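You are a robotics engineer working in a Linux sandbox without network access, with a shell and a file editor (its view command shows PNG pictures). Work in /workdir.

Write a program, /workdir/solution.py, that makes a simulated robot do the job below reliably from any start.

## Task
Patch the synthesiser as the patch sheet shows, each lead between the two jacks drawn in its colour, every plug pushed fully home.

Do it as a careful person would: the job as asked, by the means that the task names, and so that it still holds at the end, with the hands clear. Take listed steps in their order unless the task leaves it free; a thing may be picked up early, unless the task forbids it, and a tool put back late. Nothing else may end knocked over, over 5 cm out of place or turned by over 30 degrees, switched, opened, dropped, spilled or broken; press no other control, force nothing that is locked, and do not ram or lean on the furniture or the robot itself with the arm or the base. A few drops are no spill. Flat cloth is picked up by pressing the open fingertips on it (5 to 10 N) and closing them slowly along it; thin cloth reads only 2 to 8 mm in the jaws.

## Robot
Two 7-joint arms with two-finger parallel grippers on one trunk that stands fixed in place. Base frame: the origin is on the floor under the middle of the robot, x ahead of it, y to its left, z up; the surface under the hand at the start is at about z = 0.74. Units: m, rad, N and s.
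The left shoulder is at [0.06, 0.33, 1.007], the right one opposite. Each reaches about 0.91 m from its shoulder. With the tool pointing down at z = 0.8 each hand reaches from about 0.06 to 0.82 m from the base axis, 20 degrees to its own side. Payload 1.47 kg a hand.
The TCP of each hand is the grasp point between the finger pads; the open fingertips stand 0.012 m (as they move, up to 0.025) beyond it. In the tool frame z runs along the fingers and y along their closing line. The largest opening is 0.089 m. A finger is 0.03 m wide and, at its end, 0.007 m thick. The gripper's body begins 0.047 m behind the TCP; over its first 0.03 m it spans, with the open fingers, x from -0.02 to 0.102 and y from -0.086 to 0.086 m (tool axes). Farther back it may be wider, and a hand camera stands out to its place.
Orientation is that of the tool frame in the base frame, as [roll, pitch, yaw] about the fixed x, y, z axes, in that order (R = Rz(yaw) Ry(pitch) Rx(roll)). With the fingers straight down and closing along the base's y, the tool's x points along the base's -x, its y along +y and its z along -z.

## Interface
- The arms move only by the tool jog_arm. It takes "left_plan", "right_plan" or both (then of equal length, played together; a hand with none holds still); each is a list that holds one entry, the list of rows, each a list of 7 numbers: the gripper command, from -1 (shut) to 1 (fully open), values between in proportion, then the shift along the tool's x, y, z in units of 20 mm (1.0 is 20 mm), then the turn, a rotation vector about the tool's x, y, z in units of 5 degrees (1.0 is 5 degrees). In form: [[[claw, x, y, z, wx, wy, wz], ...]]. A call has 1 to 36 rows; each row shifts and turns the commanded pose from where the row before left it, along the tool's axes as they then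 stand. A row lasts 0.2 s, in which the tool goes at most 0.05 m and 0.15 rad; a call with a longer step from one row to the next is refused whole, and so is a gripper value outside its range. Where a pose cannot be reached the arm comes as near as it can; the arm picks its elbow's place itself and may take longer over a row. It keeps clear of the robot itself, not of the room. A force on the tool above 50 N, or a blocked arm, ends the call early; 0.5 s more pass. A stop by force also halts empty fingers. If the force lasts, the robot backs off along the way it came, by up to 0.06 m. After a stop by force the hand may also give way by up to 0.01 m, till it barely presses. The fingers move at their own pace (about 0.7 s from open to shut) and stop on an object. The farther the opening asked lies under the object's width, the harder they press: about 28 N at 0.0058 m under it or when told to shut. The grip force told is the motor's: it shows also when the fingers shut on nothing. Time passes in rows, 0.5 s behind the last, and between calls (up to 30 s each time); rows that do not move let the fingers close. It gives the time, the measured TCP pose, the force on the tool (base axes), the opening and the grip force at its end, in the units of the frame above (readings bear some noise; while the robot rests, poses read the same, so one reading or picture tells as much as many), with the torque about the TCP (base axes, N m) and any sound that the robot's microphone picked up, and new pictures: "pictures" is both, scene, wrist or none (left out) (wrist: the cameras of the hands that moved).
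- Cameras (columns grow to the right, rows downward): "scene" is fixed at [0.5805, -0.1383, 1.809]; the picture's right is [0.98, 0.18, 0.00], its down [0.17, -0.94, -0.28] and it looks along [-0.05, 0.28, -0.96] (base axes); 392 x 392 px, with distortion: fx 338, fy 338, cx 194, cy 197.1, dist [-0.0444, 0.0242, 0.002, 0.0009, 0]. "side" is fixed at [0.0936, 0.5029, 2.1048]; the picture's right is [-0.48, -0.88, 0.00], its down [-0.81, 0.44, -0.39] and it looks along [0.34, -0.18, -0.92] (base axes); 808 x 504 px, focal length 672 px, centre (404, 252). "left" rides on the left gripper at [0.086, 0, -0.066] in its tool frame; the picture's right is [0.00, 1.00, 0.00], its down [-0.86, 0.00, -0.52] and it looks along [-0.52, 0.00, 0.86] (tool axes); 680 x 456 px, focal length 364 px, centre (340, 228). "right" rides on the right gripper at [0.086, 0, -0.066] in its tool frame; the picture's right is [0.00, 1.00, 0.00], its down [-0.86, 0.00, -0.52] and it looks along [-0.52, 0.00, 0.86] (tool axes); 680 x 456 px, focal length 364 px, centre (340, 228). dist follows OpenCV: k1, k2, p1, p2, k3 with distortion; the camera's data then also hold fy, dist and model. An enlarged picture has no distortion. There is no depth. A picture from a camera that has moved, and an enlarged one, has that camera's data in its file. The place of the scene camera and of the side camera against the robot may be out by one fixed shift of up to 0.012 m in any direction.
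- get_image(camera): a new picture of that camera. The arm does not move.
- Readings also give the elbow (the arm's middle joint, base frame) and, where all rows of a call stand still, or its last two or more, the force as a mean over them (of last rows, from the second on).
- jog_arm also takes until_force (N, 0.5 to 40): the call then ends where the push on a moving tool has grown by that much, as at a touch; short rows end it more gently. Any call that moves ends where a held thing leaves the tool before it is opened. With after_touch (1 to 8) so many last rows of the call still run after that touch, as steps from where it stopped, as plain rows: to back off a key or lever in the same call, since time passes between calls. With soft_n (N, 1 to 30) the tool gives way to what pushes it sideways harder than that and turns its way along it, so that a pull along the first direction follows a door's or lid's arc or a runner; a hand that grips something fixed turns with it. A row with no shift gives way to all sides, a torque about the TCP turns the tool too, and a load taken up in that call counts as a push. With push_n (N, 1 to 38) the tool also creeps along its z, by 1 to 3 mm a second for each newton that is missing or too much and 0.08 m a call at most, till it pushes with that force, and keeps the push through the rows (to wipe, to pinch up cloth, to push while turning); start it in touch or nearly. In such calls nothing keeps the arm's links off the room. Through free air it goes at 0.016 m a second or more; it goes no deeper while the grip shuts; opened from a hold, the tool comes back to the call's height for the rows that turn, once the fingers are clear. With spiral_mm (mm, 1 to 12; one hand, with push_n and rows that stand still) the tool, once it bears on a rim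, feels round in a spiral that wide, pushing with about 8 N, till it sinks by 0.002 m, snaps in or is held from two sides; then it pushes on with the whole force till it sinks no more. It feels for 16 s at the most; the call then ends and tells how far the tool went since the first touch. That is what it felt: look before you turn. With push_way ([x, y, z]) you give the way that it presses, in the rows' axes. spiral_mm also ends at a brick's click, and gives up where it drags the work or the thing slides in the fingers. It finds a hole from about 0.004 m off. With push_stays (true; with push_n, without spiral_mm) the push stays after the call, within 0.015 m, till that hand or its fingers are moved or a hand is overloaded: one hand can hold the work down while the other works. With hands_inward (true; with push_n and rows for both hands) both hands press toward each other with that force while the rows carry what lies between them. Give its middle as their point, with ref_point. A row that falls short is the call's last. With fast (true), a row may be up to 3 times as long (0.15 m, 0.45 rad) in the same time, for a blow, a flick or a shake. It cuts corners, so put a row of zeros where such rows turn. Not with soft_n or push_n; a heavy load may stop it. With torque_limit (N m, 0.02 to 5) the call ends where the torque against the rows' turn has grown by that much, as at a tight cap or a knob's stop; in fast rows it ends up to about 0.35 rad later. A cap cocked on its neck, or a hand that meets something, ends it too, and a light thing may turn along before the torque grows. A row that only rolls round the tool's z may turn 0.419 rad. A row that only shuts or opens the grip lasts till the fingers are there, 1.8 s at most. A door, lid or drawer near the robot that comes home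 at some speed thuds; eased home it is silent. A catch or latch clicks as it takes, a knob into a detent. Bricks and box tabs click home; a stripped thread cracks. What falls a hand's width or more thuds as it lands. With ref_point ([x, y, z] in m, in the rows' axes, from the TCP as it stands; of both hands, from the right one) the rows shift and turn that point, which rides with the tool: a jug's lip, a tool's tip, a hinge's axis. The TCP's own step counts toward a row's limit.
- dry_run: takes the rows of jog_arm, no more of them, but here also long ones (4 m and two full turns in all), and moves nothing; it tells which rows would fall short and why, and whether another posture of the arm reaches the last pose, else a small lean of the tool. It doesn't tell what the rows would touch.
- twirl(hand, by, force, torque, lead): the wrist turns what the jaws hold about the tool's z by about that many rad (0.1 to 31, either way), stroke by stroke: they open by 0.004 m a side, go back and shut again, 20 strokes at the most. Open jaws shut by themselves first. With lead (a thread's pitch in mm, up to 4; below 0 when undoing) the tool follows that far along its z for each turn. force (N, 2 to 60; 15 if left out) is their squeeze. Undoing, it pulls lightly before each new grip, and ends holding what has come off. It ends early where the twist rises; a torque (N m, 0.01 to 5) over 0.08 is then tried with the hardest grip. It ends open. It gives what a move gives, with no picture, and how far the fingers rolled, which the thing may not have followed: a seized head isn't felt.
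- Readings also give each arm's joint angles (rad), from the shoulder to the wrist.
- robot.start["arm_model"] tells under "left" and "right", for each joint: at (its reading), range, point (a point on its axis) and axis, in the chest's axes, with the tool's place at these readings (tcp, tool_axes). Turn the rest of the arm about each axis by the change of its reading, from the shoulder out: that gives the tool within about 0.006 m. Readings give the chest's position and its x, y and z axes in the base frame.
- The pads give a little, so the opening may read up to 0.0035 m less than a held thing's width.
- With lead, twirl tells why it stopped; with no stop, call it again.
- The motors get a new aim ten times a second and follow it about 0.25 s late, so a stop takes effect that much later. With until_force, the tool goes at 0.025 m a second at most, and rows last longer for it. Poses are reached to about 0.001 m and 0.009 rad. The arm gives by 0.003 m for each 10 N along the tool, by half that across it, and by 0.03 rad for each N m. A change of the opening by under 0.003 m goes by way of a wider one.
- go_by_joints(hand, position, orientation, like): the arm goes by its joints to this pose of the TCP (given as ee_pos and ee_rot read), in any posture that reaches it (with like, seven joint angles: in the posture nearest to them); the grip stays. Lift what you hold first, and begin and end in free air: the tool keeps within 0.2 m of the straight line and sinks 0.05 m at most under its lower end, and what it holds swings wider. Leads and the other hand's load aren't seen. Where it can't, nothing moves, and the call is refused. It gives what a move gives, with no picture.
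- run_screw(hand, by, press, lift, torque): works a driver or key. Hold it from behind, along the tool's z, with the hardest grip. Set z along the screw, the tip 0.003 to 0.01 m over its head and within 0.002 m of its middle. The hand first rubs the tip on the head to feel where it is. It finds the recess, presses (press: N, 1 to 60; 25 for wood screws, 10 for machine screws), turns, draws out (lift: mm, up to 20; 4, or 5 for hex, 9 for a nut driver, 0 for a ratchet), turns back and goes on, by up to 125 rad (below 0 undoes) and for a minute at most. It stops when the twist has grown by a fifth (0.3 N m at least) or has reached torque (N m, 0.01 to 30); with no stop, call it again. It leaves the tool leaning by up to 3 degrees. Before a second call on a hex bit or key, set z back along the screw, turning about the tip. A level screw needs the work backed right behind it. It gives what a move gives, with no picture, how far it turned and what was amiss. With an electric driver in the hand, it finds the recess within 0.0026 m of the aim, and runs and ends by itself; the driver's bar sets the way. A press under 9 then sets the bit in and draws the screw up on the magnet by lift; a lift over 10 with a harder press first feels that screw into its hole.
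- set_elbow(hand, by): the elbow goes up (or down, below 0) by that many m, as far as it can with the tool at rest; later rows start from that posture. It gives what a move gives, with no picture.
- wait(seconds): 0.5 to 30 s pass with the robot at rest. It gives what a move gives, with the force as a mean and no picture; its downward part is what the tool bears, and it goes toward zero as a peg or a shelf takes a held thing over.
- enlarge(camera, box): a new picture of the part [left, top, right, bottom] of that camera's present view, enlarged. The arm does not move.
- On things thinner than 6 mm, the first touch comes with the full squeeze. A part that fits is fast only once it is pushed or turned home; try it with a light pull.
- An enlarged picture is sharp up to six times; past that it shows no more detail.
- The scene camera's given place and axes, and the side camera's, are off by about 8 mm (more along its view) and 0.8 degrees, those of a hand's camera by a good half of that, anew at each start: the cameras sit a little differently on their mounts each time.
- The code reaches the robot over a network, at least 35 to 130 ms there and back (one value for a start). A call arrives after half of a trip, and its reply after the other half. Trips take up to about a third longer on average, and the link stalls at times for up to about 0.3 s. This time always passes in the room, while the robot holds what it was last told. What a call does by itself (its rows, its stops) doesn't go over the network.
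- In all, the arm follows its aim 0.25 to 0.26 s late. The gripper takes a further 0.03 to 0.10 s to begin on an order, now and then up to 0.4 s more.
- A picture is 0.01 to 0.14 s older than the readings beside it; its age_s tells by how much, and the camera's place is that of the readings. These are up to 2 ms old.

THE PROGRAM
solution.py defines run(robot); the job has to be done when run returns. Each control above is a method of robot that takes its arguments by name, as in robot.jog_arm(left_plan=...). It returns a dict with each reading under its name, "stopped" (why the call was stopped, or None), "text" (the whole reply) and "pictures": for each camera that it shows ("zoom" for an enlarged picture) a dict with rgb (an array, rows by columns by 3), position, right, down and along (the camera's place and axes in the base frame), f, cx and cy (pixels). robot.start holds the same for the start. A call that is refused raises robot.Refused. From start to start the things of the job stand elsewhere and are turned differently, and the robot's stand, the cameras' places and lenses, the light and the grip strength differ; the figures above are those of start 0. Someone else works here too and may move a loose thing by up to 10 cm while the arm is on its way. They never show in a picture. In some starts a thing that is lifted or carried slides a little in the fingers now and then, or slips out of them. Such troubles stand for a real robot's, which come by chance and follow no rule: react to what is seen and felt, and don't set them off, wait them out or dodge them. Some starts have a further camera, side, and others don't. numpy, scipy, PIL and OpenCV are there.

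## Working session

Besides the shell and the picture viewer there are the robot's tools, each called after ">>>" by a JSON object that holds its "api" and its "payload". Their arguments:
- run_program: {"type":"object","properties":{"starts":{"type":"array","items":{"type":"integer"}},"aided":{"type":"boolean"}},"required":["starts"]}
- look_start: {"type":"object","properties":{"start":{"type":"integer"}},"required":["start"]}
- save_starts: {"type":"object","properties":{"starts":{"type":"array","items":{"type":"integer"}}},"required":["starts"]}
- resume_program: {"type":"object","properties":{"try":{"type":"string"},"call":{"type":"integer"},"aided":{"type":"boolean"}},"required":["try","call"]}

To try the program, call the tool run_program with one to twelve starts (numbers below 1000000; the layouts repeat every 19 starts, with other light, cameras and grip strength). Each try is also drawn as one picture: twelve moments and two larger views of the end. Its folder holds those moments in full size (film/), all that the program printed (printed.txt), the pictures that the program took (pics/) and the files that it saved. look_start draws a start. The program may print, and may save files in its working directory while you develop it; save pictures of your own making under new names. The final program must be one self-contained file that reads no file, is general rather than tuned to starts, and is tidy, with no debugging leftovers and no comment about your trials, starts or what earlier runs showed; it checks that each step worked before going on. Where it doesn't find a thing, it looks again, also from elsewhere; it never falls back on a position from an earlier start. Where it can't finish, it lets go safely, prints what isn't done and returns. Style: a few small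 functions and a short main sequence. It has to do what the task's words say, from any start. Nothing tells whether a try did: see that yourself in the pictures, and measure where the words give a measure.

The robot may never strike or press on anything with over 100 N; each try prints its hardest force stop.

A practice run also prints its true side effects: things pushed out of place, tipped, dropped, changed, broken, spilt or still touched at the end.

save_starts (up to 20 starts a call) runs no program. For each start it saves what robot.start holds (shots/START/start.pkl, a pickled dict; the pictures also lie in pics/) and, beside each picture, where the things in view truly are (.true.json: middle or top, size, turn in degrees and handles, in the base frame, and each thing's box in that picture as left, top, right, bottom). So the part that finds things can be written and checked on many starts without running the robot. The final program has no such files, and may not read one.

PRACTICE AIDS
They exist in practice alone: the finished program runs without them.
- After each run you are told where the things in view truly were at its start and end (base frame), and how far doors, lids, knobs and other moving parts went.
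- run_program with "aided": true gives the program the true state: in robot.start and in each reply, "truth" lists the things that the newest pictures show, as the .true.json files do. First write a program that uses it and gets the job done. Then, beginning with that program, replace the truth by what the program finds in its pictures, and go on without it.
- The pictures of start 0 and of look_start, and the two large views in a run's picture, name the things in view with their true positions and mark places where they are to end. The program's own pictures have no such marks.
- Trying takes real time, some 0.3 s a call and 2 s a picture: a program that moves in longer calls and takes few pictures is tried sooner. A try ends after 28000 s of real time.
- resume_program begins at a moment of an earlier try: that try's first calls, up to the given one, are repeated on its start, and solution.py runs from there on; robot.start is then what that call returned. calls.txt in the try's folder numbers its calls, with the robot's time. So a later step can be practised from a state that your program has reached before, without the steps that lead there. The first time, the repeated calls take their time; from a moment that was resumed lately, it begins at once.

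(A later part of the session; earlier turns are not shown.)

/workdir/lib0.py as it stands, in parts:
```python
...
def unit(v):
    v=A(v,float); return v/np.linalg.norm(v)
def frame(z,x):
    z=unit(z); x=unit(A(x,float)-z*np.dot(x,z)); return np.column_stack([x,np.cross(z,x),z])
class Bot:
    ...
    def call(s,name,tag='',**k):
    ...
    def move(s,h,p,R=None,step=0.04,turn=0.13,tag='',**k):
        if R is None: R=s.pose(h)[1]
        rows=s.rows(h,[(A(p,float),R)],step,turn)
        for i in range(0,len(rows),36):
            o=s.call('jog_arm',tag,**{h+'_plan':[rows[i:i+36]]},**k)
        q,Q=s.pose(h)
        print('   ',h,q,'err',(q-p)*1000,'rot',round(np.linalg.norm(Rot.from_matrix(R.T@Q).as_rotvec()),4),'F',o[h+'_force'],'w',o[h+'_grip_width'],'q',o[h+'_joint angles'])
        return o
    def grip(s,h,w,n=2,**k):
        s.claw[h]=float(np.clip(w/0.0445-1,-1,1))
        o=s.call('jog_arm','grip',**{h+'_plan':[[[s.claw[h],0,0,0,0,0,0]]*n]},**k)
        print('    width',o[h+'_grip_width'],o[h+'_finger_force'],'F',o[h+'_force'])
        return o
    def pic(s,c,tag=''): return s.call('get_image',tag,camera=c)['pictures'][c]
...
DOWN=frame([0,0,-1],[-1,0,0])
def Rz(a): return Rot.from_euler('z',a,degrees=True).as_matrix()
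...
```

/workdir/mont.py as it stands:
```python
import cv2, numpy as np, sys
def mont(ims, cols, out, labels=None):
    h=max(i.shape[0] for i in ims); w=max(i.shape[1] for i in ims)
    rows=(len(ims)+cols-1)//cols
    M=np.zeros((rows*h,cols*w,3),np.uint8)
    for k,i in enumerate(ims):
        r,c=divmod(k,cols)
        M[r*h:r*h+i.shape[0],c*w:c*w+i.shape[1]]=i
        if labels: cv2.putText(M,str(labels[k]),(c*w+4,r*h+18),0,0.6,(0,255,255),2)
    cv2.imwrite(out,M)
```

View /workdir/v/a.png

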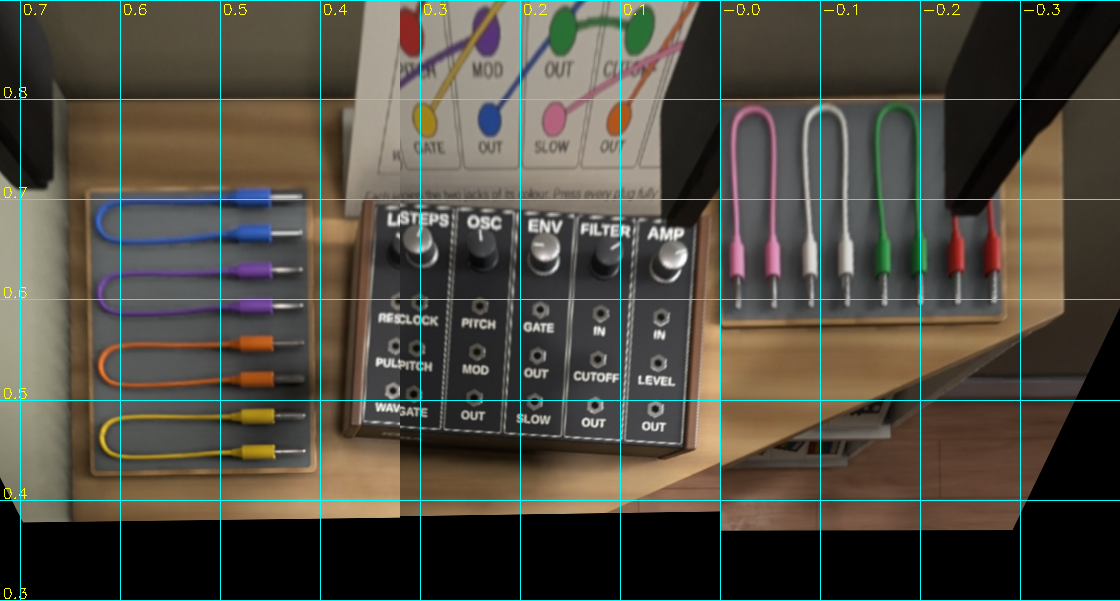

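```bash
cd /workdir; cat > kin.py <<'E'
import numpy as np, pickle
from scipy.spatial.transform import Rotation as Rot
from scipy.optimize import least_squares
A=np.array
class Kin:
    def __init__(s,start,h):
        m=start['arm_model'][h]; s.at=A(m['at']); s.rng=A(m['range']); s.pt=A(m['point'])+start['chest position']; s.ax=A(m['axis']); s.ax/=np.linalg.norm(s.ax,axis=1)[:,None]
        s.tcp=A(m['tcp'])+start['chest position']; s.R0=A(m['tool_axes']).T
    def fk(s,q,all=False):
        R=np.eye(3); t=np.zeros(3); pts=[]; axs=[]
        for i in range(7):
            pts.append(R@s.pt[i]+t); axs.append(R@s.ax[i])
            Q=Rot.from_rotvec(s.ax[i]*(q[i]-s.at[i])).as_matrix()
            t=R@(s.pt[i]-Q@s.pt[i])+t; R=R@Q
        if all: return R@s.tcp+t,R@s.R0,A(pts),A(axs)
        return R@s.tcp+t,R@s.R0
    def ik(s,p,R,q0,w=0.003):
        def f(q):
            a,B=s.fk(q); return np.r_[(a-p)*5,Rot.from_matrix(R@B.T).as_rotvec(),w*(q-q0)]
        r=least_squares(f,np.clip(q0,s.rng[:,0]+.06,s.rng[:,1]-.06),bounds=(s.rng[:,0]+.05,s.rng[:,1]-.05))
        return r.x,np.linalg.norm(r.fun[:6])
E
cat > e2.py <<'E'
def run(robot):
    b=Bot(robot)
    # left: horizontal looker
    RL=frame([0.15,-1,-0.15],[0,0,1])
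    o=b.call('go_by_joints',hand='left',position=[0.52,0.22,1.0],orientation=list(Rot.from_matrix(RL).as_euler('xyz')))
    print(o['left_ee_pos'],o['left_joint angles'],o['left_elbow'])
    b.claw['right']=0.022/0.0445-1
    b.move('right',[0.596,-0.086,0.82],DOWN)
    b.move('right',[0.596,-0.086,0.80],DOWN)
    b.move('right',[0.596,-0.086,0.80],DOWN)
    b.move('right',[0.596,-0.086,0.7745],DOWN,step=0.01,pictures='wrist')
    b.pic('left')
    b.grip('right',0,pictures='wrist')
    for z in (0.80,0.86,0.94):
        b.move('right',[0.596,-0.086,z],DOWN,step=0.015)
        b.pic('left')
    b.move('right',[0.596,-0.086,1.04],DOWN,step=0.015)
    b.pic('left')
    b.move('right',[0.596,-0.086,1.14],DOWN,step=0.015)
    b.pic('left')
    b.pic('left')
    b.call('wait',seconds=0.5)
    b.pic('left')
    b.call('wait',seconds=3)
    b.pic('left')
    b.pic('right')
    b.move('right',[0.55,0.0,1.14],Rz(-120)@DOWN,step=0.015,turn=0.08)
    b.pic('left')
    b.move('right',[0.55,0.0,1.14],Rz(-240)@DOWN,step=0.015,turn=0.08)
    b.pic('left')
    b.pic('right')
E
cat lib0.py e2.py > solution.py; python3 - <<'E'
from kin import *
from lib0 import frame
np.set_printoptions(precision=3, suppress=True, linewidth=160)
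s=pickle.load(open('shots/0/start.pkl','rb'))
for h in('left','right'):
    k=Kin(s,h); print(k.fk(k.at)); print(k.fk(np.zeros(7),True))
k=Kin(s,'left')
RL=frame([0.15,-1,-0.15],[0,0,1])
for q0 in (k.at, A([0,0,0,1.5,0,1.2,0])):
    q,e=k.ik(A([0.52,0.22,1.0]),RL,q0); print(q,e,k.fk(q,True)[2])
E
```

```text
(array([0.467, 0.423, 1.029]), array([[-1.   , -0.001, -0.   ],
       [-0.001,  1.   ,  0.   ],
       [ 0.   ,  0.   , -1.   ]]))
(array([-0.041,  0.33 ,  1.889]), array([[-1.,  0.,  0.],
       [-0., -1.,  0.],
       [ 0.,  0.,  1.]]), array([[ 0.06 ,  0.33 ,  1.007],
       [ 0.06 ,  0.33 ,  1.007],
       [ 0.06 ,  0.33 ,  1.3  ],
       [ 0.113,  0.33 ,  1.3  ],
       [ 0.035,  0.33 ,  1.643],
       [ 0.035,  0.33 ,  1.643],
       [-0.041,  0.33 ,  1.74 ]]), array([[ 0.,  0., -1.],
       [-0.,  1.,  0.],
       [ 0., -0., -1.],
       [-0.,  1., -0.],
       [-0., -0., -1.],
       [-0.,  1., -0.],
       [-0., -0., -1.]]))
(array([ 0.462, -0.032,  1.002]), array([[-1., -0.,  0.],
       [-0.,  1., -0.],
       [-0., -0., -1.]]))
(array([-0.041, -0.33 ,  1.889]), array([[-1.,  0.,  0.],
       [-0., -1., -0.],
       [ 0., -0.,  1.]]), array([[ 0.06 , -0.33 ,  1.007],
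       [ 0.06 , -0.33 ,  1.007],
       [ 0.06 , -0.33 ,  1.3  ],
       [ 0.112, -0.33 ,  1.3  ],
       [ 0.035, -0.33 ,  1.642],
       [ 0.035, -0.33 ,  1.642],
       [-0.041, -0.33 ,  1.739]]), array([[ 0.,  0.,  1.],
       [-0.,  1.,  0.],
       [-0.,  0.,  1.],
       [-0.,  1.,  0.],
       [ 0.,  0.,  1.],
       [-0.,  1.,  0.],
       [ 0., -0.,  1.]]))
[-1.115  1.779  1.917  1.731  2.529 -1.     2.128] 5.240225836126056e-05 [[0.06  0.33  1.007]
 [0.06  0.33  1.007]
 [0.186 0.587 0.946]
 [0.232 0.569 0.964]
 [0.548 0.465 1.076]
 [0.548 0.465 1.076]
 [0.498 0.367 1.022]]
[-0.272  0.165 -0.03   2.219  1.363  1.57  -2.396] 3.73169956033718e-05 [[0.06  0.33  1.007]
 [0.06  0.33  1.007]
 [0.106 0.343 1.296]
 [0.156 0.358 1.287]
 [0.434 0.446 1.091]
 [0.434 0.446 1.091]
 [0.498 0.367 1.022]]
```

>>> {"api": "run_program", "payload": {"starts": [0]}}

```text
start 0: the program ran to its end; ended at 38 s after 28 calls; force stops 0; side effects: patch white a is still touched; picture: runs/003_start0/film.png
truly, at the start (base frame, m): synthesiser cable middle [0.718, -0.103, 0.751]; synthesiser cable plug middle [0.617, -0.086, 0.754], turned -90.0 degrees; synthesiser cable plug middle [0.618, -0.12, 0.754], turned -90.0 degrees; synthesiser cable middle [0.6, 0.552, 0.751]; synthesiser cable plug middle [0.584, 0.451, 0.754], turned 0.0 degrees; synthesiser cable plug middle [0.618, 0.451, 0.754], turned 0.0 degrees; synthesiser cable middle [0.719, -0.241, 0.751]; synthesiser cable plug middle [0.618, -0.224, 0.754], turned -90.0 degrees; synthesiser cable plug middle [0.619, -0.258, 0.754], turned -90.0 degrees; synthesiser cable middle [0.462, 0.55, 0.751]; synthesiser cable plug middle [0.446, 0.45, 0.754], turned 0.0 degrees; synthesiser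 cable plug middle [0.48, 0.45, 0.754], turned 0.0 degrees; synthesiser cable middle [0.669, 0.552, 0.751]; synthesiser cable plug middle [0.653, 0.451, 0.754], turned 0.0 degrees; synthesiser cable plug middle [0.687, 0.452, 0.754], turned 0.0 degrees; synthesiser cable middle [0.719, -0.172, 0.751]
truly, at the end (base frame, m): synthesiser cable middle [0.497, 0.08, 1.005]; synthesiser cable plug middle [0.539, 0.018, 1.121], turned 30.0 degrees; synthesiser cable plug middle [0.509, 0.093, 0.839], turned -165.0 degrees; synthesiser cable middle [0.6, 0.552, 0.751]; synthesiser cable plug middle [0.584, 0.451, 0.754], turned 0.0 degrees; synthesiser cable plug middle [0.618, 0.451, 0.754], turned 0.0 degrees; synthesiser cable middle [0.719, -0.241, 0.751]; synthesiser cable plug middle [0.618, -0.224, 0.754], turned -90.0 degrees; synthesiser cable plug middle [0.619, -0.258, 0.754], turned -90.0 degrees; synthesiser cable middle [0.462, 0.55, 0.751]; synthesiser cable plug middle [0.446, 0.45, 0.754], turned 0.0 degrees; synthesiser cable plug middle [0.48, 0.45, 0.754], turned 0.0 degrees; synthesiser cable middle [0.669, 0.552, 0.751]; synthesiser cable plug middle [0.653, 0.451, 0.754], turned 0.0 degrees; synthesiser cable plug middle [0.687, 0.452, 0.754], turned 0.0 degrees; synthesiser cable middle [0.719, -0.172, 0.751]
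F [-0.8, -0.5, -0.8] w 0.0217 q [0.265, 0.607, 0.19, 1.709, -0.148, 0.84, -2.62]
[4] jog_arm  real 2.5 t=11.3 stop=None snd=None
    right [ 0.5957 -0.0854  0.7744] err [-0.3  0.6 -0.1] rot 0.0065 F [0.1, -0.1, 0.3] w 0.0217 q [0.265, 0.648, 0.187, 1.726, -0.157, 0.778, -2.609]
[5] get_image  real 1.9 t=None stop=None snd=None
[6] jog_arm grip real 4.0 t=12.8 stop=None snd=None
    width 0.0063 27.2 F [0.3, 0.1, 0.7]
[7] jog_arm  real 2.1 t=13.8 stop=None snd=None
    right [ 0.5961 -0.086   0.8008] err [0.1 0.  0.8] rot 0.0059 F [0.5, -0.3, -0.8] w 0.0063 q [0.253, 0.606, 0.202, 1.71, -0.148, 0.843, -2.627]
[8] get_image  real 1.6 t=None stop=None snd=None
[9] jog_arm  real 3.4 t=15.3 stop=None snd=None
    right [ 0.5953 -0.0856  0.859 ] err [-0.7  0.4 -1. ] rot 0.0072 F [0.2, 0.1, -0.6] w 0.0063 q [0.246, 0.515, 0.22, 1.672, -0.136, 0.97, -2.621]
[10] get_image  real 1.7 t=None stop=None snd=None
[11] jog_arm  real 3.6 t=17.1 stop=None snd=None
    right [ 0.5944 -0.0853  0.9414] err [-1.6  0.7  1.4] rot 0.0044 F [0.2, 0.4, -0.2] w 0.0063 q [0.232, 0.429, 0.244, 1.56, -0.113, 1.168, -2.642]
[12] get_image  real 1.5 t=None stop=None snd=None
[13] jog_arm  real 3.6 t=19.2 stop=None snd=None
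    right [ 0.5959 -0.0861  1.0384] err [-0.1 -0.1 -1.6] rot 0.0066 F [-0.5, 0.0, -0.6] w 0.0063 q [0.23, 0.408, 0.262, 1.312, -0.099, 1.429, -2.658]
[14] get_image  real 1.6 t=None stop=None snd=None
[15] jog_arm  real 3.6 t=21.2 stop=None snd=None
    right [ 0.5963 -0.0871  1.1403] err [ 0.3 -1.1  0.3] rot 0.0079 F [0.7, 0.2, -1.4] w 0.0063 q [0.298, 0.56, 0.262, 0.773, -0.145, 1.817, -2.649]
[16] get_image  real 1.4 t=None stop=None snd=None
[17] get_image  real 1.5 t=None stop=None snd=None
[18] wait  real 1.8 t=22.5 stop=None snd=None
[19] get_image  real 1.4 t=None stop=None snd=None
[20] wait  real 5.9 t=26.1 stop=None snd=None
[21] get_image  real 1.8 t=None stop=None snd=None
[22] get_image  real 1.6 t=None stop=None snd=None
[23] jog_arm  real 12.9 t=32.3 stop=None snd=None
    right [0.5504 0.0018 1.1409] err [0.4 1.8 0.9] rot 0.0033 F [-0.7, -0.7, 0.2] w 0.0063 q [0.59, 0.602, 0.01, 0.688, -0.007, 1.855, -0.449]
[24] get_image  real 1.6 t=None stop=None snd=None
[25] jog_arm  real 17.1 t=38.3 stop=None snd=None
    right [ 0.5496 -0.0009  1.1407] err [-0.4 -0.9  0.7] rot 0.0094 F [0.0, 0.5, 0.5] w 0.0063 q [0.761, 0.572, -0.351, 0.766, 0.197, 1.82, 1.555]
[26] get_image  real 1.7 t=None stop=None snd=None
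[27] get_image  real 1.6 t=None stop=None snd=None
```

```bash
cd /workdir; head -3 runs/003_start0/printed.txt; python3 -c "
from mont import *
d='runs/003_start0/'
fs=['m_005_left','m_006_right','m_010_left','m_012_left','m_014_left','m_016_left','m_021_left','m_022_right','m_024_left']
mont([cv2.imread(d+f+'.png') for f in fs],3,'v/a.png',fs)
"
```

```text
[0] go_by_joints  real 5.4 t=6.7 stop=None snd=None
[0.5199, 0.2202, 0.9999] [-0.483, 0.169, 0.194, 2.22, 1.34, 1.539, -2.388] [0.154, 0.3688, 1.2885]
[1] jog_arm  real 2.6 t=8.5 stop=None snd=None
```

View /workdir/v/a.png

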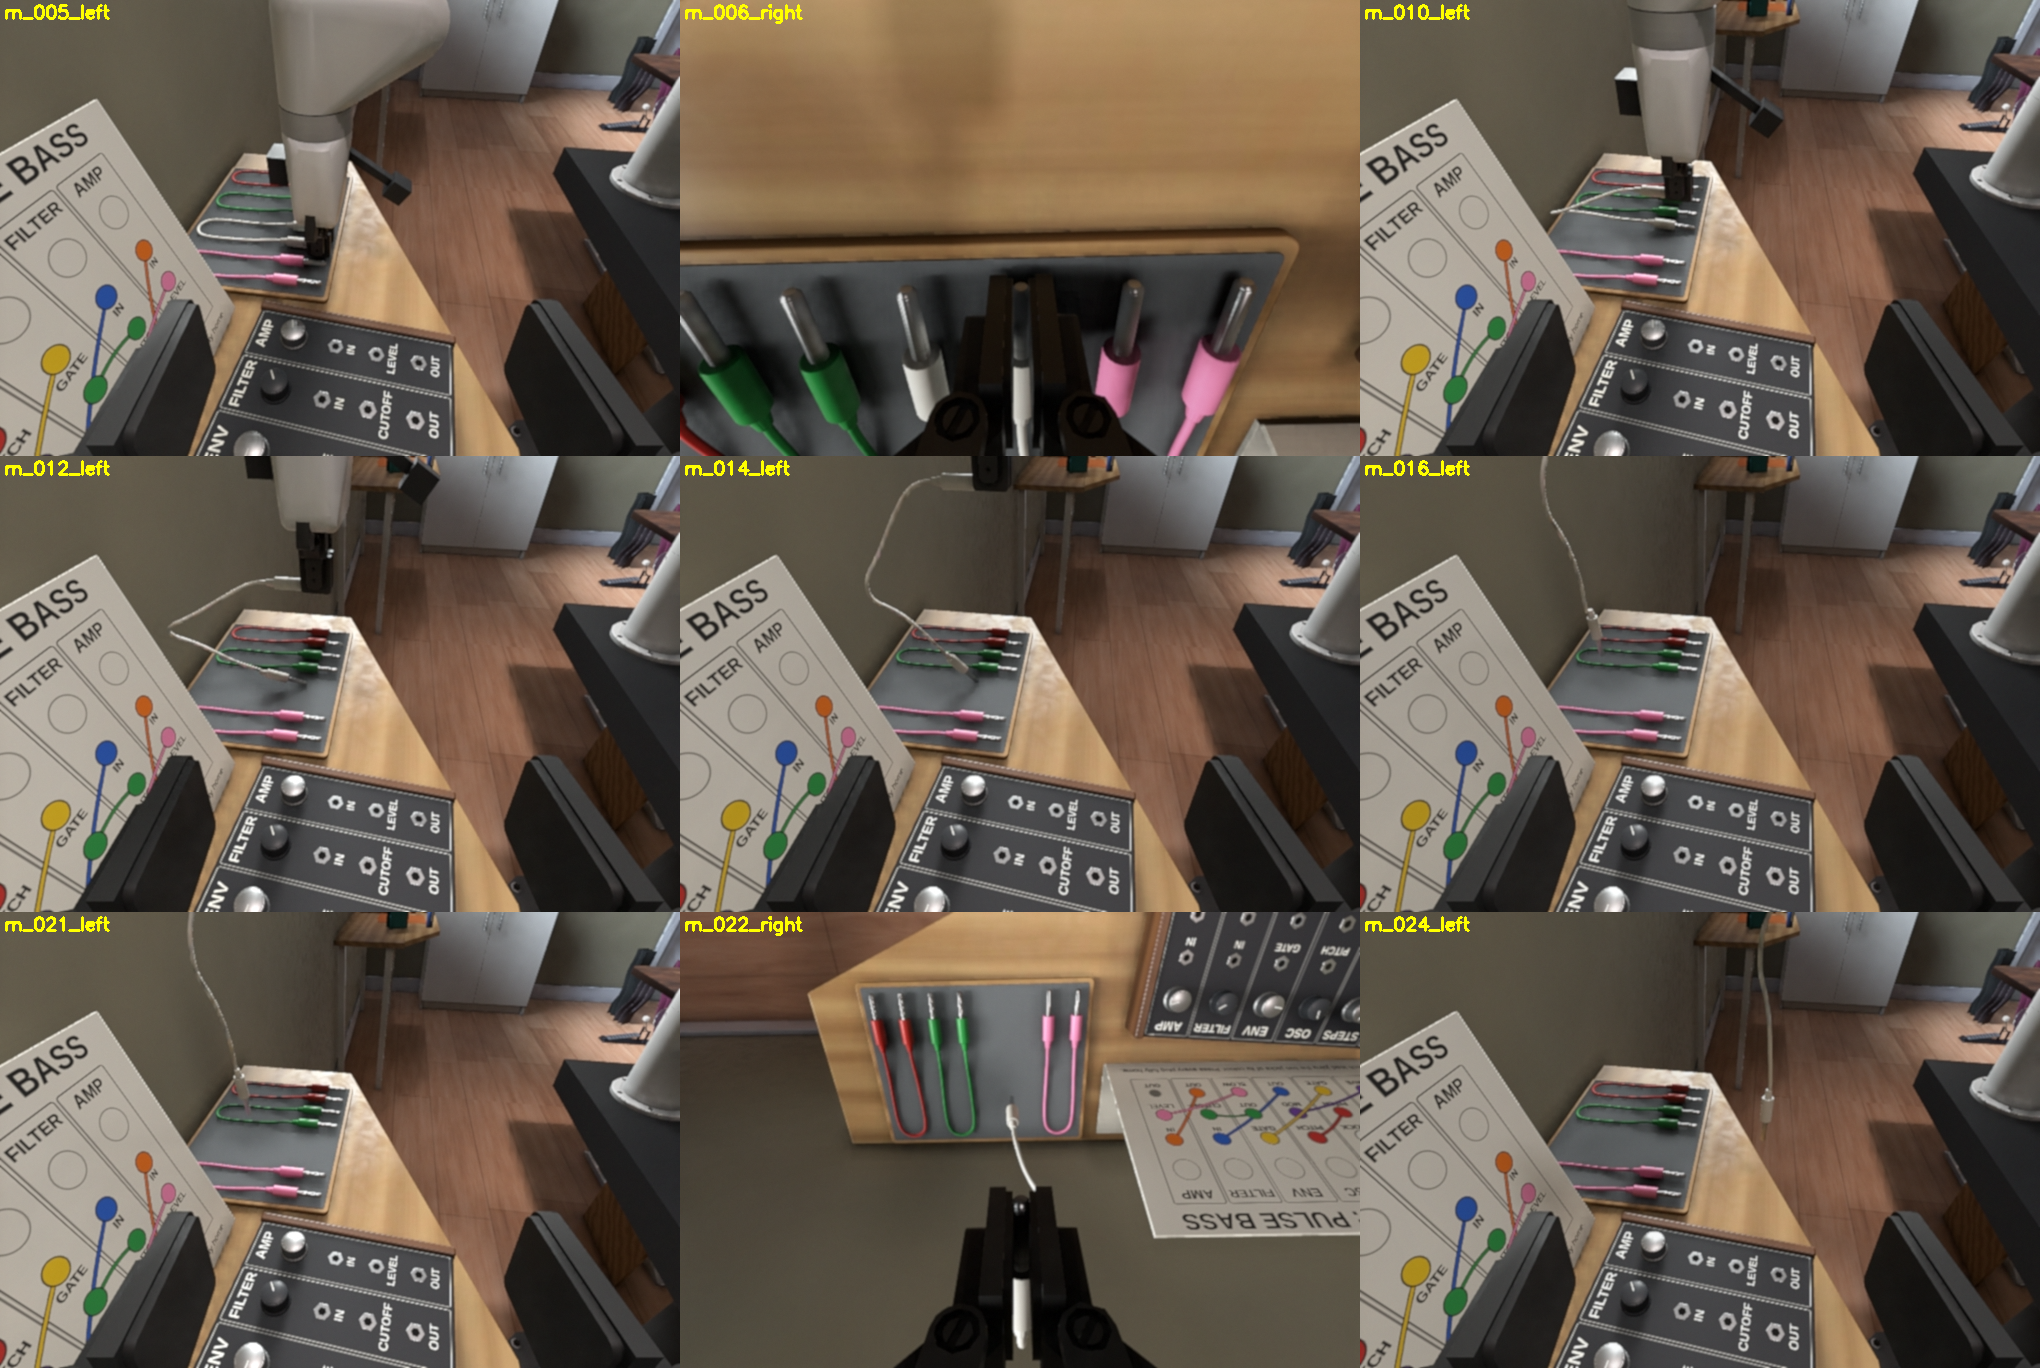

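```bash
cd /workdir
cat > t3.py <<'E'
from kin import *
from lib0 import frame, unit
np.set_printoptions(precision=2, suppress=True, linewidth=160)
s=pickle.load(open('shots/0/start.pkl','rb'))
K={h:Kin(s,h) for h in('left','right')}
def dirn(az,dip):
    a,d=np.radians([az,dip]); return A([np.cos(a)*np.cos(d),np.sin(a)*np.cos(d),-np.sin(d)])
def nat(h,p,R):
    k=K[h]; best=None
    sh=k.pt[0]; w=p-0.25*R[:,2]-sh; al=np.arctan2(w[1],w[0])*(1 if h=='right' else -1)
    def f(q):
        a,B=k.fk(q); return np.r_[(a-p)*5,Rot.from_matrix(R@B.T).as_rotvec(),0.01*q[2]]
    for q7 in(-2,0,2):
      for q5 in (-1,0,1):
        r=least_squares(f,A([al,0.2,0,1.8,q5,1.5,q7]))
        q=r.x.copy(); q[6]=(q[6]+np.pi)%(2*np.pi)-np.pi
        if np.linalg.norm(r.fun[:6])<1e-2 and q[5]>0 and abs(q[4])<3 and q[3]>0.1: return q
        if best is None: best=np.r_[q,np.linalg.norm(r.fun[:6])]
    return best
def present(P,az,dip,roll):
    d=dirn(az,dip); dn=unit(A([0,0,-1])-d*(-d[2])); z=Rot.from_rotvec(d*np.radians(roll)).apply(dn)
    if z[0]<dn[0]: z=Rot.from_rotvec(-d*np.radians(roll)).apply(dn)
    RR=frame(z,d); RL=frame(d,-dn)
    return (P+d*0.02-z*0.012,RR),(P-d*0.035,RL)
if __name__=='__main__':
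  for P in ([.47,.17,.9],[.57,.12,.9],[.65,-.12,.9],[.47,-.05,.9],[.55,0.02,1.2],[.65,-.08,1.2]):
    for cfg in ((-90,30,30),(-60,20,45),(-45,10,60)):
        (pr,RR),(pl,RL)=present(A(P),*cfg)
        print(P,cfg,'R',nat('right',pr,RR),'L',nat('left',pl,RL))
  for P in ([.55,0.07,.93],[.65,-.03,.93],[.42,.25,.93]):
    for az in (45,60,75,90):
        print(P,az,nat('right',A(P),frame(dirn(az,0),[0,0,-1])))
E
python3 t3.py
```

```text
[0.47, 0.17, 0.9] (-90, 30, 30) R [ 0.77  0.34 -0.    2.07 -1.15  0.04 -2.67] L [-0.16  0.09  0.    2.33  1.1   1.28 -2.39]
[0.47, 0.17, 0.9] (-60, 20, 45) R [ 0.89  0.43 -0.01  1.74 -3.26 -0.13 -0.96  0.  ] L [-0.12 -0.16 -0.    2.74  1.72  1.06 -2.55]
[0.47, 0.17, 0.9] (-45, 10, 60) R [ 0.86  0.36 -0.    1.95 -3.25  0.22 -1.27  0.  ] L [-0.05 -0.18 -0.    2.92  2.21  1.14 -2.82]
[0.57, 0.12, 0.9] (-90, 30, 30) R [ 0.7   0.62  0.    1.41 -3.11 -0.39 -0.76  0.  ] L [-0.02  0.35 -0.    1.98  1.16  1.23 -2.27]
[0.57, 0.12, 0.9] (-60, 20, 45) R [ 0.79  0.46 -0.    1.84  1.69  0.05  0.32] L [ 0.06  0.13  0.    2.4   1.85  0.96 -2.52]
[0.57, 0.12, 0.9] (-45, 10, 60) R [ 0.7   0.45  0.    1.84  2.46  0.25 -0.79] L [ 0.13  0.12  0.    2.56  2.37  1.04 -2.82]
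[0.65, -0.12, 0.9] (-90, 30, 30) R [0.32 0.3  0.   2.07 1.23 0.27 0.91] L [ 0.4   0.74 -0.    1.42  1.29  0.98 -1.96]
[0.65, -0.12, 0.9] (-60, 20, 45) R [ 0.25  0.32 -0.    2.02  1.47  0.44  0.16] L [ 0.55  0.55  0.    1.78  2.19  0.58 -2.46]
[0.65, -0.12, 0.9] (-45, 10, 60) R [ 0.18  0.35 -0.    2.04  1.83  0.63 -0.51] L [ 0.61  0.54 -0.    1.89  2.87  0.7  -2.96]
[0.47, -0.05, 0.9] (-90, 30, 30) R [ 0.28  0.   -0.    2.58 -1.19 -0.3  -3.01  0.  ] L [ 0.43  0.17  0.    2.24  1.49  0.91 -2.27]
[0.47, -0.05, 0.9] (-60, 20, 45) R [ 0.6  -0.06  0.    2.47  2.03  0.21 -0.17] L [ 0.61  0.04 -0.    2.49  2.47  0.69 -2.75]
[0.47, -0.05, 0.9] (-45, 10, 60) R [ 0.48 -0.06  0.    2.54  2.33  0.49 -0.83] L [ 0.72  0.07 -0.    2.61 -3.22  0.93 -3.11  0.  ]
[0.55, 0.02, 1.2] (-90, 30, 30) R [ 0.57 -0.13  0.    1.83  0.15  0.72  2.21] L [ 0.16  0.06  0.    1.6   1.05  1.39 -1.57]
[0.55, 0.02, 1.2] (-60, 20, 45) R [ 0.53 -0.14  0.    1.89  0.43  0.61  1.47] L [ 0.38 -0.3   0.    2.12  1.32  0.64 -1.52]
[0.55, 0.02, 1.2] (-45, 10, 60) R [ 0.55 -0.17 -0.    2.02  0.84  0.39  0.8 ] L [ 0.58 -0.35 -0.    2.19  2.    0.22 -2.05]
[0.65, -0.08, 1.2] (-90, 30, 30) R [0.3  0.05 0.   1.61 0.37 0.83 1.85] L [ 0.3   0.58  0.    0.92  1.01  1.35 -1.35]
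[0.65, -0.08, 1.2] (-60, 20, 45) R [ 0.25  0.06 -0.    1.64  0.63  0.8   1.15] L [ 0.5   0.15 -0.    1.65  1.27  0.53 -1.43]
[0.65, -0.08, 1.2] (-45, 10, 60) R [ 0.24  0.02 -0.    1.76  1.    0.67  0.53] L [ 0.65  0.13  0.    1.69  2.03  0.15 -2.06]
[0.55, 0.07, 0.93] 45 [0.64 0.35 0.   2.27 2.97 1.06 0.08]
[0.55, 0.07, 0.93] 60 [0.52 0.39 0.   2.22 2.54 1.12 0.29]
[0.55, 0.07, 0.93] 75 [ 0.41  0.47 -0.    2.11  2.16  1.23  0.46]
[0.55, 0.07, 0.93] 90 [ 0.33  0.59 -0.    1.92  1.84  1.38  0.61]
[0.65, -0.03, 0.93] 45 [ 0.34  0.45 -0.    2.12  2.62  1.06  0.27]
[0.65, -0.03, 0.93] 60 [0.23 0.52 0.   2.02 2.23 1.17 0.47]
[0.65, -0.03, 0.93] 75 [0.15 0.63 0.   1.84 1.9  1.32 0.63]
[0.65, -0.03, 0.93] 90 [0.1  0.79 0.   1.58 1.64 1.5  0.77]
[0.42, 0.25, 0.93] 45 [ 1.11  0.48 -0.    2.06 -2.76  1.   -0.21]
[0.42, 0.25, 0.93] 60 [ 1.    0.47 -0.    2.08 -3.2   0.97  0.03  0.  ]
[0.42, 0.25, 0.93] 75 [ 0.9   0.49 -0.    2.04  2.65  1.02  0.27]
[0.42, 0.25, 0.93] 90 [ 0.8   0.56 -0.    1.95  2.26  1.13  0.48]
```

```bash
cd /workdir; cat > t4.py <<'E'
from t3 import *
def ik(h,p,R,q0):
    k=K[h]; q=A(q0,float)
    for it in range(60):
        a,B,pts,axs=k.fk(q,True)
        e=np.r_[(p-a)*4,Rot.from_matrix(R@B.T).as_rotvec()]
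        J=np.vstack([4*np.cross(axs,a-pts).T,axs.T])
        Ji=J.T@np.linalg.inv(J@J.T+0.003*np.eye(6))
        n=np.zeros(7); n[2]=-0.3*q[2]
        dq=Ji@e+(np.eye(7)-np.linalg.pinv(J)@J)@n
        q+=dq*min(1,0.3/(np.abs(dq).max()+1e-9))
        if np.linalg.norm(e)<1e-4 and it>10: break
    return q,np.linalg.norm(e)
def show(h,p,R,q0):
    q,e=ik(h,p,R,q0); return f"{h[0]} J4 {q[3]:.2f} J5 {q[4]:.2f} J6 {q[5]:.2f} J7 {q[6]:.2f} {'FAIL %.3f'%e if e>2e-3 else ''}"
if __name__=='__main__':
  LAY=[(0.51,0.22),(0.63,0.17),(0.63,0.10),(0.51,0.10)]
  qL=[0,0.3,0,1.9,1.1,1.2,-2.2]; qR=[0.5,0.4,0,1.6,0.5,1.0,1.5]
  for name,off in (('take1',(0.03,-0.24,1.10)),('hang',(0.03,-0.28,1.28)),('take2 left',(-0.07,-0.03,0.92)),('take2 mid',(-0.04,-0.17,0.92)),('take2 right',(-0.02,-0.24,0.92))):
    for cfg in ((-90,0,0),(-90,30,0),(-70,0,0),(-70,30,0),(-70,45,0)):
      print(name,cfg)
      for S in LAY:
        (pr,RR),(pl,RL)=present(A([S[0]+off[0],S[1]+off[1],off[2]]),*cfg)
        print('   ',S,show('right',pr,RR,qR) if name!='hang' else '','|',show('left',pl,RL,qL))
E
python3 t4.py
```

```text
take1 (-90, 0, 0)
    (0.51, 0.22) r J4 1.19 J5 0.01 J6 1.61 J7 2.11  | l J4 2.03 J5 1.66 J6 1.44 J7 -2.21 
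    (0.63, 0.17) r J4 0.47 J5 -0.00 J6 1.85 J7 1.95 FAIL 0.076 | l J4 1.46 J5 1.66 J6 1.37 J7 -2.05 
    (0.63, 0.1) r J4 0.40 J5 -0.00 J6 1.92 J7 1.85 FAIL 0.006 | l J4 1.35 J5 1.70 J6 1.25 J7 -2.03 
    (0.51, 0.1) r J4 1.47 J5 0.00 J6 1.54 J7 1.91  | l J4 1.88 J5 1.81 J6 1.22 J7 -2.21 
take1 (-90, 30, 0)
    (0.51, 0.22) r J4 1.66 J5 0.52 J6 1.24 J7 1.78  | l J4 1.85 J5 1.13 J6 1.17 J7 -1.75 
    (0.63, 0.17) r J4 1.06 J5 0.52 J6 1.47 J7 1.73  | l J4 1.22 J5 1.07 J6 1.22 J7 -1.59 
    (0.63, 0.1) r J4 1.12 J5 0.53 J6 1.51 J7 1.62  | l J4 1.06 J5 1.05 J6 1.15 J7 -1.49 
    (0.51, 0.1) r J4 1.74 J5 0.53 J6 1.36 J7 1.57  | l J4 1.68 J5 1.14 J6 0.97 J7 -1.62 
take1 (-70, 0, 0)
    (0.51, 0.22) r J4 1.15 J5 0.00 J6 1.63 J7 1.76  | l J4 2.31 J5 2.01 J6 1.08 J7 -2.35 
    (0.63, 0.17) r J4 0.52 J5 -0.00 J6 1.82 J7 1.60 FAIL 0.093 | l J4 1.81 J5 1.98 J6 1.00 J7 -2.26 
    (0.63, 0.1) r J4 0.46 J5 -0.00 J6 1.87 J7 1.50 FAIL 0.024 | l J4 1.68 J5 2.05 J6 0.88 J7 -2.28 
    (0.51, 0.1) r J4 1.44 J5 0.00 J6 1.55 J7 1.56  | l J4 2.09 J5 2.23 J6 0.85 J7 -2.45 
take1 (-70, 30, 0)
    (0.51, 0.22) r J4 1.38 J5 0.53 J6 1.50 J7 1.49  | l J4 2.11 J5 1.23 J6 0.72 J7 -1.60 
    (0.63, 0.17) r J4 0.51 J5 0.48 J6 1.82 J7 1.54 FAIL 0.050 | l J4 1.60 J5 1.14 J6 0.76 J7 -1.50 
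    (0.63, 0.1) r J4 0.44 J5 0.48 J6 1.92 J7 1.46 FAIL 0.021 | l J4 1.46 J5 1.09 J6 0.66 J7 -1.38 
    (0.51, 0.1) r J4 1.48 J5 0.51 J6 1.60 J7 1.30  | l J4 1.91 J5 1.20 J6 0.49 J7 -1.45 
take1 (-70, 45, 0)
    (0.51, 0.22) r J4 1.47 J5 0.78 J6 1.51 J7 1.35  | l J4 1.95 J5 0.75 J6 0.81 J7 -1.17 
    (0.63, 0.17) r J4 0.37 J5 0.73 J6 1.88 J7 1.55 FAIL 0.012 | l J4 1.38 J5 0.69 J6 0.90 J7 -1.09 
    (0.63, 0.1) r J4 0.39 J5 0.73 J6 1.96 J7 1.47 FAIL 0.009 | l J4 1.20 J5 0.61 J6 0.88 J7 -0.95 
    (0.51, 0.1) r J4 1.51 J5 0.73 J6 1.68 J7 1.19  | l J4 1.74 J5 0.62 J6 0.67 J7 -0.92 
hang (-90, 0, 0)
    (0.51, 0.22)  | l J4 1.73 J5 1.63 J6 1.32 J7 -1.80 
    (0.63, 0.17)  | l J4 1.06 J5 1.57 J6 1.27 J7 -1.63 
    (0.63, 0.1)  | l J4 0.85 J5 1.54 J6 1.15 J7 -1.55 
    (0.51, 0.1)  | l J4 1.54 J5 1.66 J6 1.06 J7 -1.78 
hang (-90, 30, 0)
    (0.51, 0.22)  | l J4 1.30 J5 1.00 J6 1.35 J7 -1.31 
    (0.63, 0.17)  | l J4 0.24 J5 0.75 J6 1.48 J7 -1.01 FAIL 0.109
    (0.63, 0.1)  | l J4 0.26 J5 0.55 J6 1.34 J7 -0.95 FAIL 0.185
    (0.51, 0.1)  | l J4 1.03 J5 0.90 J6 1.19 J7 -1.13 
hang (-70, 0, 0)
    (0.51, 0.22)  | l J4 1.98 J5 1.80 J6 0.82 J7 -1.88 
    (0.63, 0.17)  | l J4 1.47 J5 1.72 J6 0.80 J7 -1.80 
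    (0.63, 0.1)  | l J4 1.29 J5 1.71 J6 0.66 J7 -1.76 
    (0.51, 0.1)  | l J4 1.72 J5 1.89 J6 0.55 J7 -1.95 
hang (-70, 30, 0)
    (0.51, 0.22)  | l J4 1.63 J5 0.86 J6 0.91 J7 -1.06 
    (0.63, 0.17)  | l J4 0.96 J5 0.79 J6 1.02 J7 -0.95 
    (0.63, 0.1)  | l J4 0.56 J5 0.66 J6 1.06 J7 -0.76 
    (0.51, 0.1)  | l J4 1.40 J5 0.68 J6 0.74 J7 -0.83 
hang (-70, 45, 0)
    (0.51, 0.22)  | l J4 1.29 J5 0.53 J6 1.19 J7 -0.78 
    (0.63, 0.17)  | l J4 0.60 J5 0.38 J6 1.29 J7 -0.68 FAIL 0.100
    (0.63, 0.1)  | l J4 0.62 J5 0.25 J6 1.16 J7 -0.58 FAIL 0.183
    (0.51, 0.1)  | l J4 0.89 J5 0.37 J6 1.18 J7 -0.54 
take2 left (-90, 0, 0)
    (0.51, 0.22) r J4 1.35 J5 0.01 J6 1.22 J7 2.49  | l J4 2.31 J5 1.22 J6 1.74 J7 -2.71 
    (0.63, 0.17) r J4 0.99 J5 0.02 J6 1.36 J7 2.30  | l J4 1.94 J5 1.41 J6 1.68 J7 -2.54 
    (0.63, 0.1) r J4 1.35 J5 0.02 J6 1.22 J7 2.21  | l J4 1.98 J5 1.53 J6 1.59 J7 -2.55 
    (0.51, 0.1) r J4 1.82 J5 0.00 J6 1.06 J7 2.35  | l J4 2.41 J5 1.51 J6 1.59 J7 -2.72 
take2 left (-90, 30, 0)
    (0.51, 0.22) r J4 1.88 J5 0.61 J6 0.60 J7 1.96  | l J4 2.41 J5 1.05 J6 1.34 J7 -2.38 
    (0.63, 0.17) r J4 1.59 J5 0.60 J6 0.80 J7 1.82  | l J4 2.01 J5 1.13 J6 1.28 J7 -2.25 
    (0.63, 0.1) r J4 1.76 J5 0.64 J6 0.81 J7 1.68  | l J4 2.01 J5 1.21 J6 1.17 J7 -2.21 
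    (0.51, 0.1) r J4 2.19 J5 0.71 J6 0.64 J7 1.71  | l J4 2.45 J5 1.28 J6 1.12 J7 -2.29 
take2 left (-70, 0, 0)
    (0.51, 0.22) r J4 1.31 J5 0.00 J6 1.23 J7 2.13  | l J4 2.65 J5 1.51 J6 1.60 J7 -2.80 
    (0.63, 0.17) r J4 0.93 J5 0.01 J6 1.39 J7 1.95  | l J4 2.31 J5 1.73 J6 1.49 J7 -2.69 
    (0.63, 0.1) r J4 1.30 J5 0.01 J6 1.23 J7 1.86  | l J4 2.32 J5 1.90 J6 1.41 J7 -2.71 
    (0.51, 0.1) r J4 1.80 J5 0.00 J6 1.07 J7 2.00  | l J4 2.72 J5 1.91 J6 1.46 J7 -2.84 
take2 left (-70, 30, 0)
    (0.51, 0.22) r J4 1.69 J5 0.62 J6 0.88 J7 1.63  | l J4 2.69 J5 1.30 J6 1.08 J7 -2.28 
    (0.63, 0.17) r J4 1.31 J5 0.57 J6 1.10 J7 1.54  | l J4 2.30 J5 1.42 J6 0.96 J7 -2.23 
    (0.63, 0.1) r J4 1.51 J5 0.59 J6 1.09 J7 1.42  | l J4 2.28 J5 1.54 J6 0.83 J7 -2.21 
    (0.51, 0.1) r J4 2.00 J5 0.66 J6 0.90 J7 1.42  | l J4 2.67 J5 1.64 J6 0.78 J7 -2.25 
take2 left (-70, 45, 0)
    (0.51, 0.22) r J4 1.77 J5 1.00 J6 0.88 J7 1.29  | l J4 2.65 J5 1.03 J6 0.89 J7 -1.93 
    (0.63, 0.17) r J4 1.38 J5 0.87 J6 1.11 J7 1.30  | l J4 2.25 J5 1.09 J6 0.80 J7 -1.88 
    (0.63, 0.1) r J4 1.54 J5 0.87 J6 1.15 J7 1.19  | l J4 2.21 J5 1.14 J6 0.67 J7 -1.80 
    (0.51, 0.1) r J4 2.04 J5 0.99 J6 0.98 J7 1.11  | l J4 2.61 J5 1.22 J6 0.59 J7 -1.78 
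take2 mid (-90, 0, 0)
    (0.51, 0.22) r J4 1.79 J5 0.01 J6 1.07 J7 2.29  | l J4 2.31 J5 1.56 J6 1.57 J7 -2.68 
    (0.63, 0.17) r J4 1.43 J5 0.02 J6 1.19 J7 2.09  | l J4 1.85 J5 1.64 J6 1.50 J7 -2.50 
    (0.63, 0.1) r J4 1.61 J5 0.01 J6 1.13 J7 1.99  | l J4 1.79 J5 1.74 J6 1.40 J7 -2.49 
    (0.51, 0.1) r J4 2.08 J5 0.00 J6 1.01 J7 2.10  | l J4 2.24 J5 1.83 J6 1.41 J7 -2.68 
take2 mid (-90, 30, 0)
    (0.51, 0.22) r J4 2.13 J5 0.70 J6 0.69 J7 1.66  | l J4 2.34 J5 1.30 J6 1.09 J7 -2.27 
    (0.63, 0.17) r J4 1.76 J5 0.64 J6 0.89 J7 1.57  | l J4 1.86 J5 1.27 J6 1.08 J7 -2.13 
    (0.63, 0.1) r J4 1.84 J5 0.65 J6 0.94 J7 1.45  | l J4 1.78 J5 1.32 J6 0.98 J7 -2.07 
    (0.51, 0.1) r J4 2.30 J5 0.71 J6 0.81 J7 1.44  | l J4 2.21 J5 1.48 J6 0.88 J7 -2.20 
take2 mid (-70, 0, 0)
    (0.51, 0.22) r J4 1.76 J5 0.00 J6 1.08 J7 1.93  | l J4 2.62 J5 1.98 J6 1.42 J7 -2.82 
    (0.63, 0.17) r J4 1.39 J5 0.01 J6 1.20 J7 1.74  | l J4 2.18 J5 2.04 J6 1.30 J7 -2.70 
    (0.63, 0.1) r J4 1.58 J5 0.01 J6 1.14 J7 1.64  | l J4 2.10 J5 2.18 J6 1.21 J7 -2.72 
    (0.51, 0.1) r J4 2.06 J5 0.00 J6 1.01 J7 1.75  | l J4 2.50 J5 2.32 J6 1.28 J7 -2.87 
take2 mid (-70, 30, 0)
    (0.51, 0.22) r J4 1.94 J5 0.64 J6 0.95 J7 1.38  | l J4 2.56 J5 1.67 J6 0.75 J7 -2.26 
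    (0.63, 0.17) r J4 1.50 J5 0.58 J6 1.17 J7 1.32  | l J4 2.10 J5 1.61 J6 0.72 J7 -2.16 
    (0.63, 0.1) r J4 1.59 J5 0.57 J6 1.20 J7 1.21  | l J4 1.99 J5 1.68 J6 0.61 J7 -2.13 
    (0.51, 0.1) r J4 2.11 J5 0.62 J6 1.04 J7 1.18  | l J4 2.35 J5 1.94 J6 0.52 J7 -2.30 
take2 mid (-70, 45, 0)
    (0.51, 0.22) r J4 1.96 J5 0.95 J6 1.04 J7 1.10  | l J4 2.49 J5 1.23 J6 0.57 J7 -1.78 
    (0.63, 0.17) r J4 1.50 J5 0.83 J6 1.26 J7 1.13  | l J4 2.03 J5 1.13 J6 0.59 J7 -1.68 
    (0.63, 0.1) r J4 1.56 J5 0.80 J6 1.32 J7 1.04  | l J4 1.92 J5 1.11 J6 0.51 J7 -1.57 
    (0.51, 0.1) r J4 2.09 J5 0.86 J6 1.18 J7 0.95  | l J4 2.29 J5 1.29 J6 0.36 J7 -1.64 
take2 right (-90, 0, 0)
    (0.51, 0.22) r J4 1.91 J5 0.01 J6 1.04 J7 2.16  | l J4 2.22 J5 1.71 J6 1.48 J7 -2.65 
    (0.63, 0.17) r J4 1.51 J5 0.02 J6 1.16 J7 1.97  | l J4 1.71 J5 1.73 J6 1.40 J7 -2.45 
    (0.63, 0.1) r J4 1.64 J5 0.02 J6 1.12 J7 1.86  | l J4 1.60 J5 1.82 J6 1.31 J7 -2.43 
    (0.51, 0.1) r J4 2.13 J5 0.00 J6 1.00 J7 1.95  | l J4 2.07 J5 1.94 J6 1.32 J7 -2.64 
take2 right (-90, 30, 0)
    (0.51, 0.22) r J4 2.17 J5 0.70 J6 0.77 J7 1.52  | l J4 2.21 J5 1.39 J6 0.98 J7 -2.21 
    (0.63, 0.17) r J4 1.75 J5 0.64 J6 0.96 J7 1.46  | l J4 1.69 J5 1.29 J6 1.00 J7 -2.04 
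    (0.63, 0.1) r J4 1.80 J5 0.63 J6 1.02 J7 1.35  | l J4 1.57 J5 1.31 J6 0.91 J7 -1.96 
    (0.51, 0.1) r J4 2.27 J5 0.67 J6 0.91 J7 1.31  | l J4 2.02 J5 1.51 J6 0.79 J7 -2.13 
take2 right (-70, 0, 0)
    (0.51, 0.22) r J4 1.88 J5 0.00 J6 1.05 J7 1.81  | l J4 2.50 J5 2.17 J6 1.33 J7 -2.83 
    (0.63, 0.17) r J4 1.47 J5 0.01 J6 1.17 J7 1.62  | l J4 2.03 J5 2.16 J6 1.20 J7 -2.68 
    (0.63, 0.1) r J4 1.61 J5 0.01 J6 1.13 J7 1.51  | l J4 1.90 J5 2.27 J6 1.10 J7 -2.69 
    (0.51, 0.1) r J4 2.10 J5 0.00 J6 1.00 J7 1.59  | l J4 2.30 J5 2.45 J6 1.18 J7 -2.87 
take2 right (-70, 30, 0)
    (0.51, 0.22) r J4 1.97 J5 0.62 J6 1.02 J7 1.26  | l J4 2.39 J5 1.80 J6 0.63 J7 -2.26 
    (0.63, 0.17) r J4 1.48 J5 0.56 J6 1.24 J7 1.22  | l J4 1.93 J5 1.64 J6 0.62 J7 -2.10 
    (0.63, 0.1) r J4 1.53 J5 0.54 J6 1.28 J7 1.12  | l J4 1.78 J5 1.66 J6 0.52 J7 -2.03 
    (0.51, 0.1) r J4 2.07 J5 0.57 J6 1.13 J7 1.07  | l J4 2.12 J5 1.98 J6 0.43 J7 -2.28 
take2 right (-70, 45, 0)
    (0.51, 0.22) r J4 1.97 J5 0.89 J6 1.14 J7 1.02  | l J4 2.33 J5 1.26 J6 0.46 J7 -1.70 
    (0.63, 0.17) r J4 1.45 J5 0.79 J6 1.35 J7 1.07  | l J4 1.85 J5 1.07 J6 0.53 J7 -1.55 
    (0.63, 0.1) r J4 1.47 J5 0.75 J6 1.43 J7 0.99  | l J4 1.70 J5 1.00 J6 0.47 J7 -1.40 
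    (0.51, 0.1) r J4 2.03 J5 0.78 J6 1.29 J7 0.87  | l J4 2.08 J5 1.20 J6 0.29 J7 -1.49 
```

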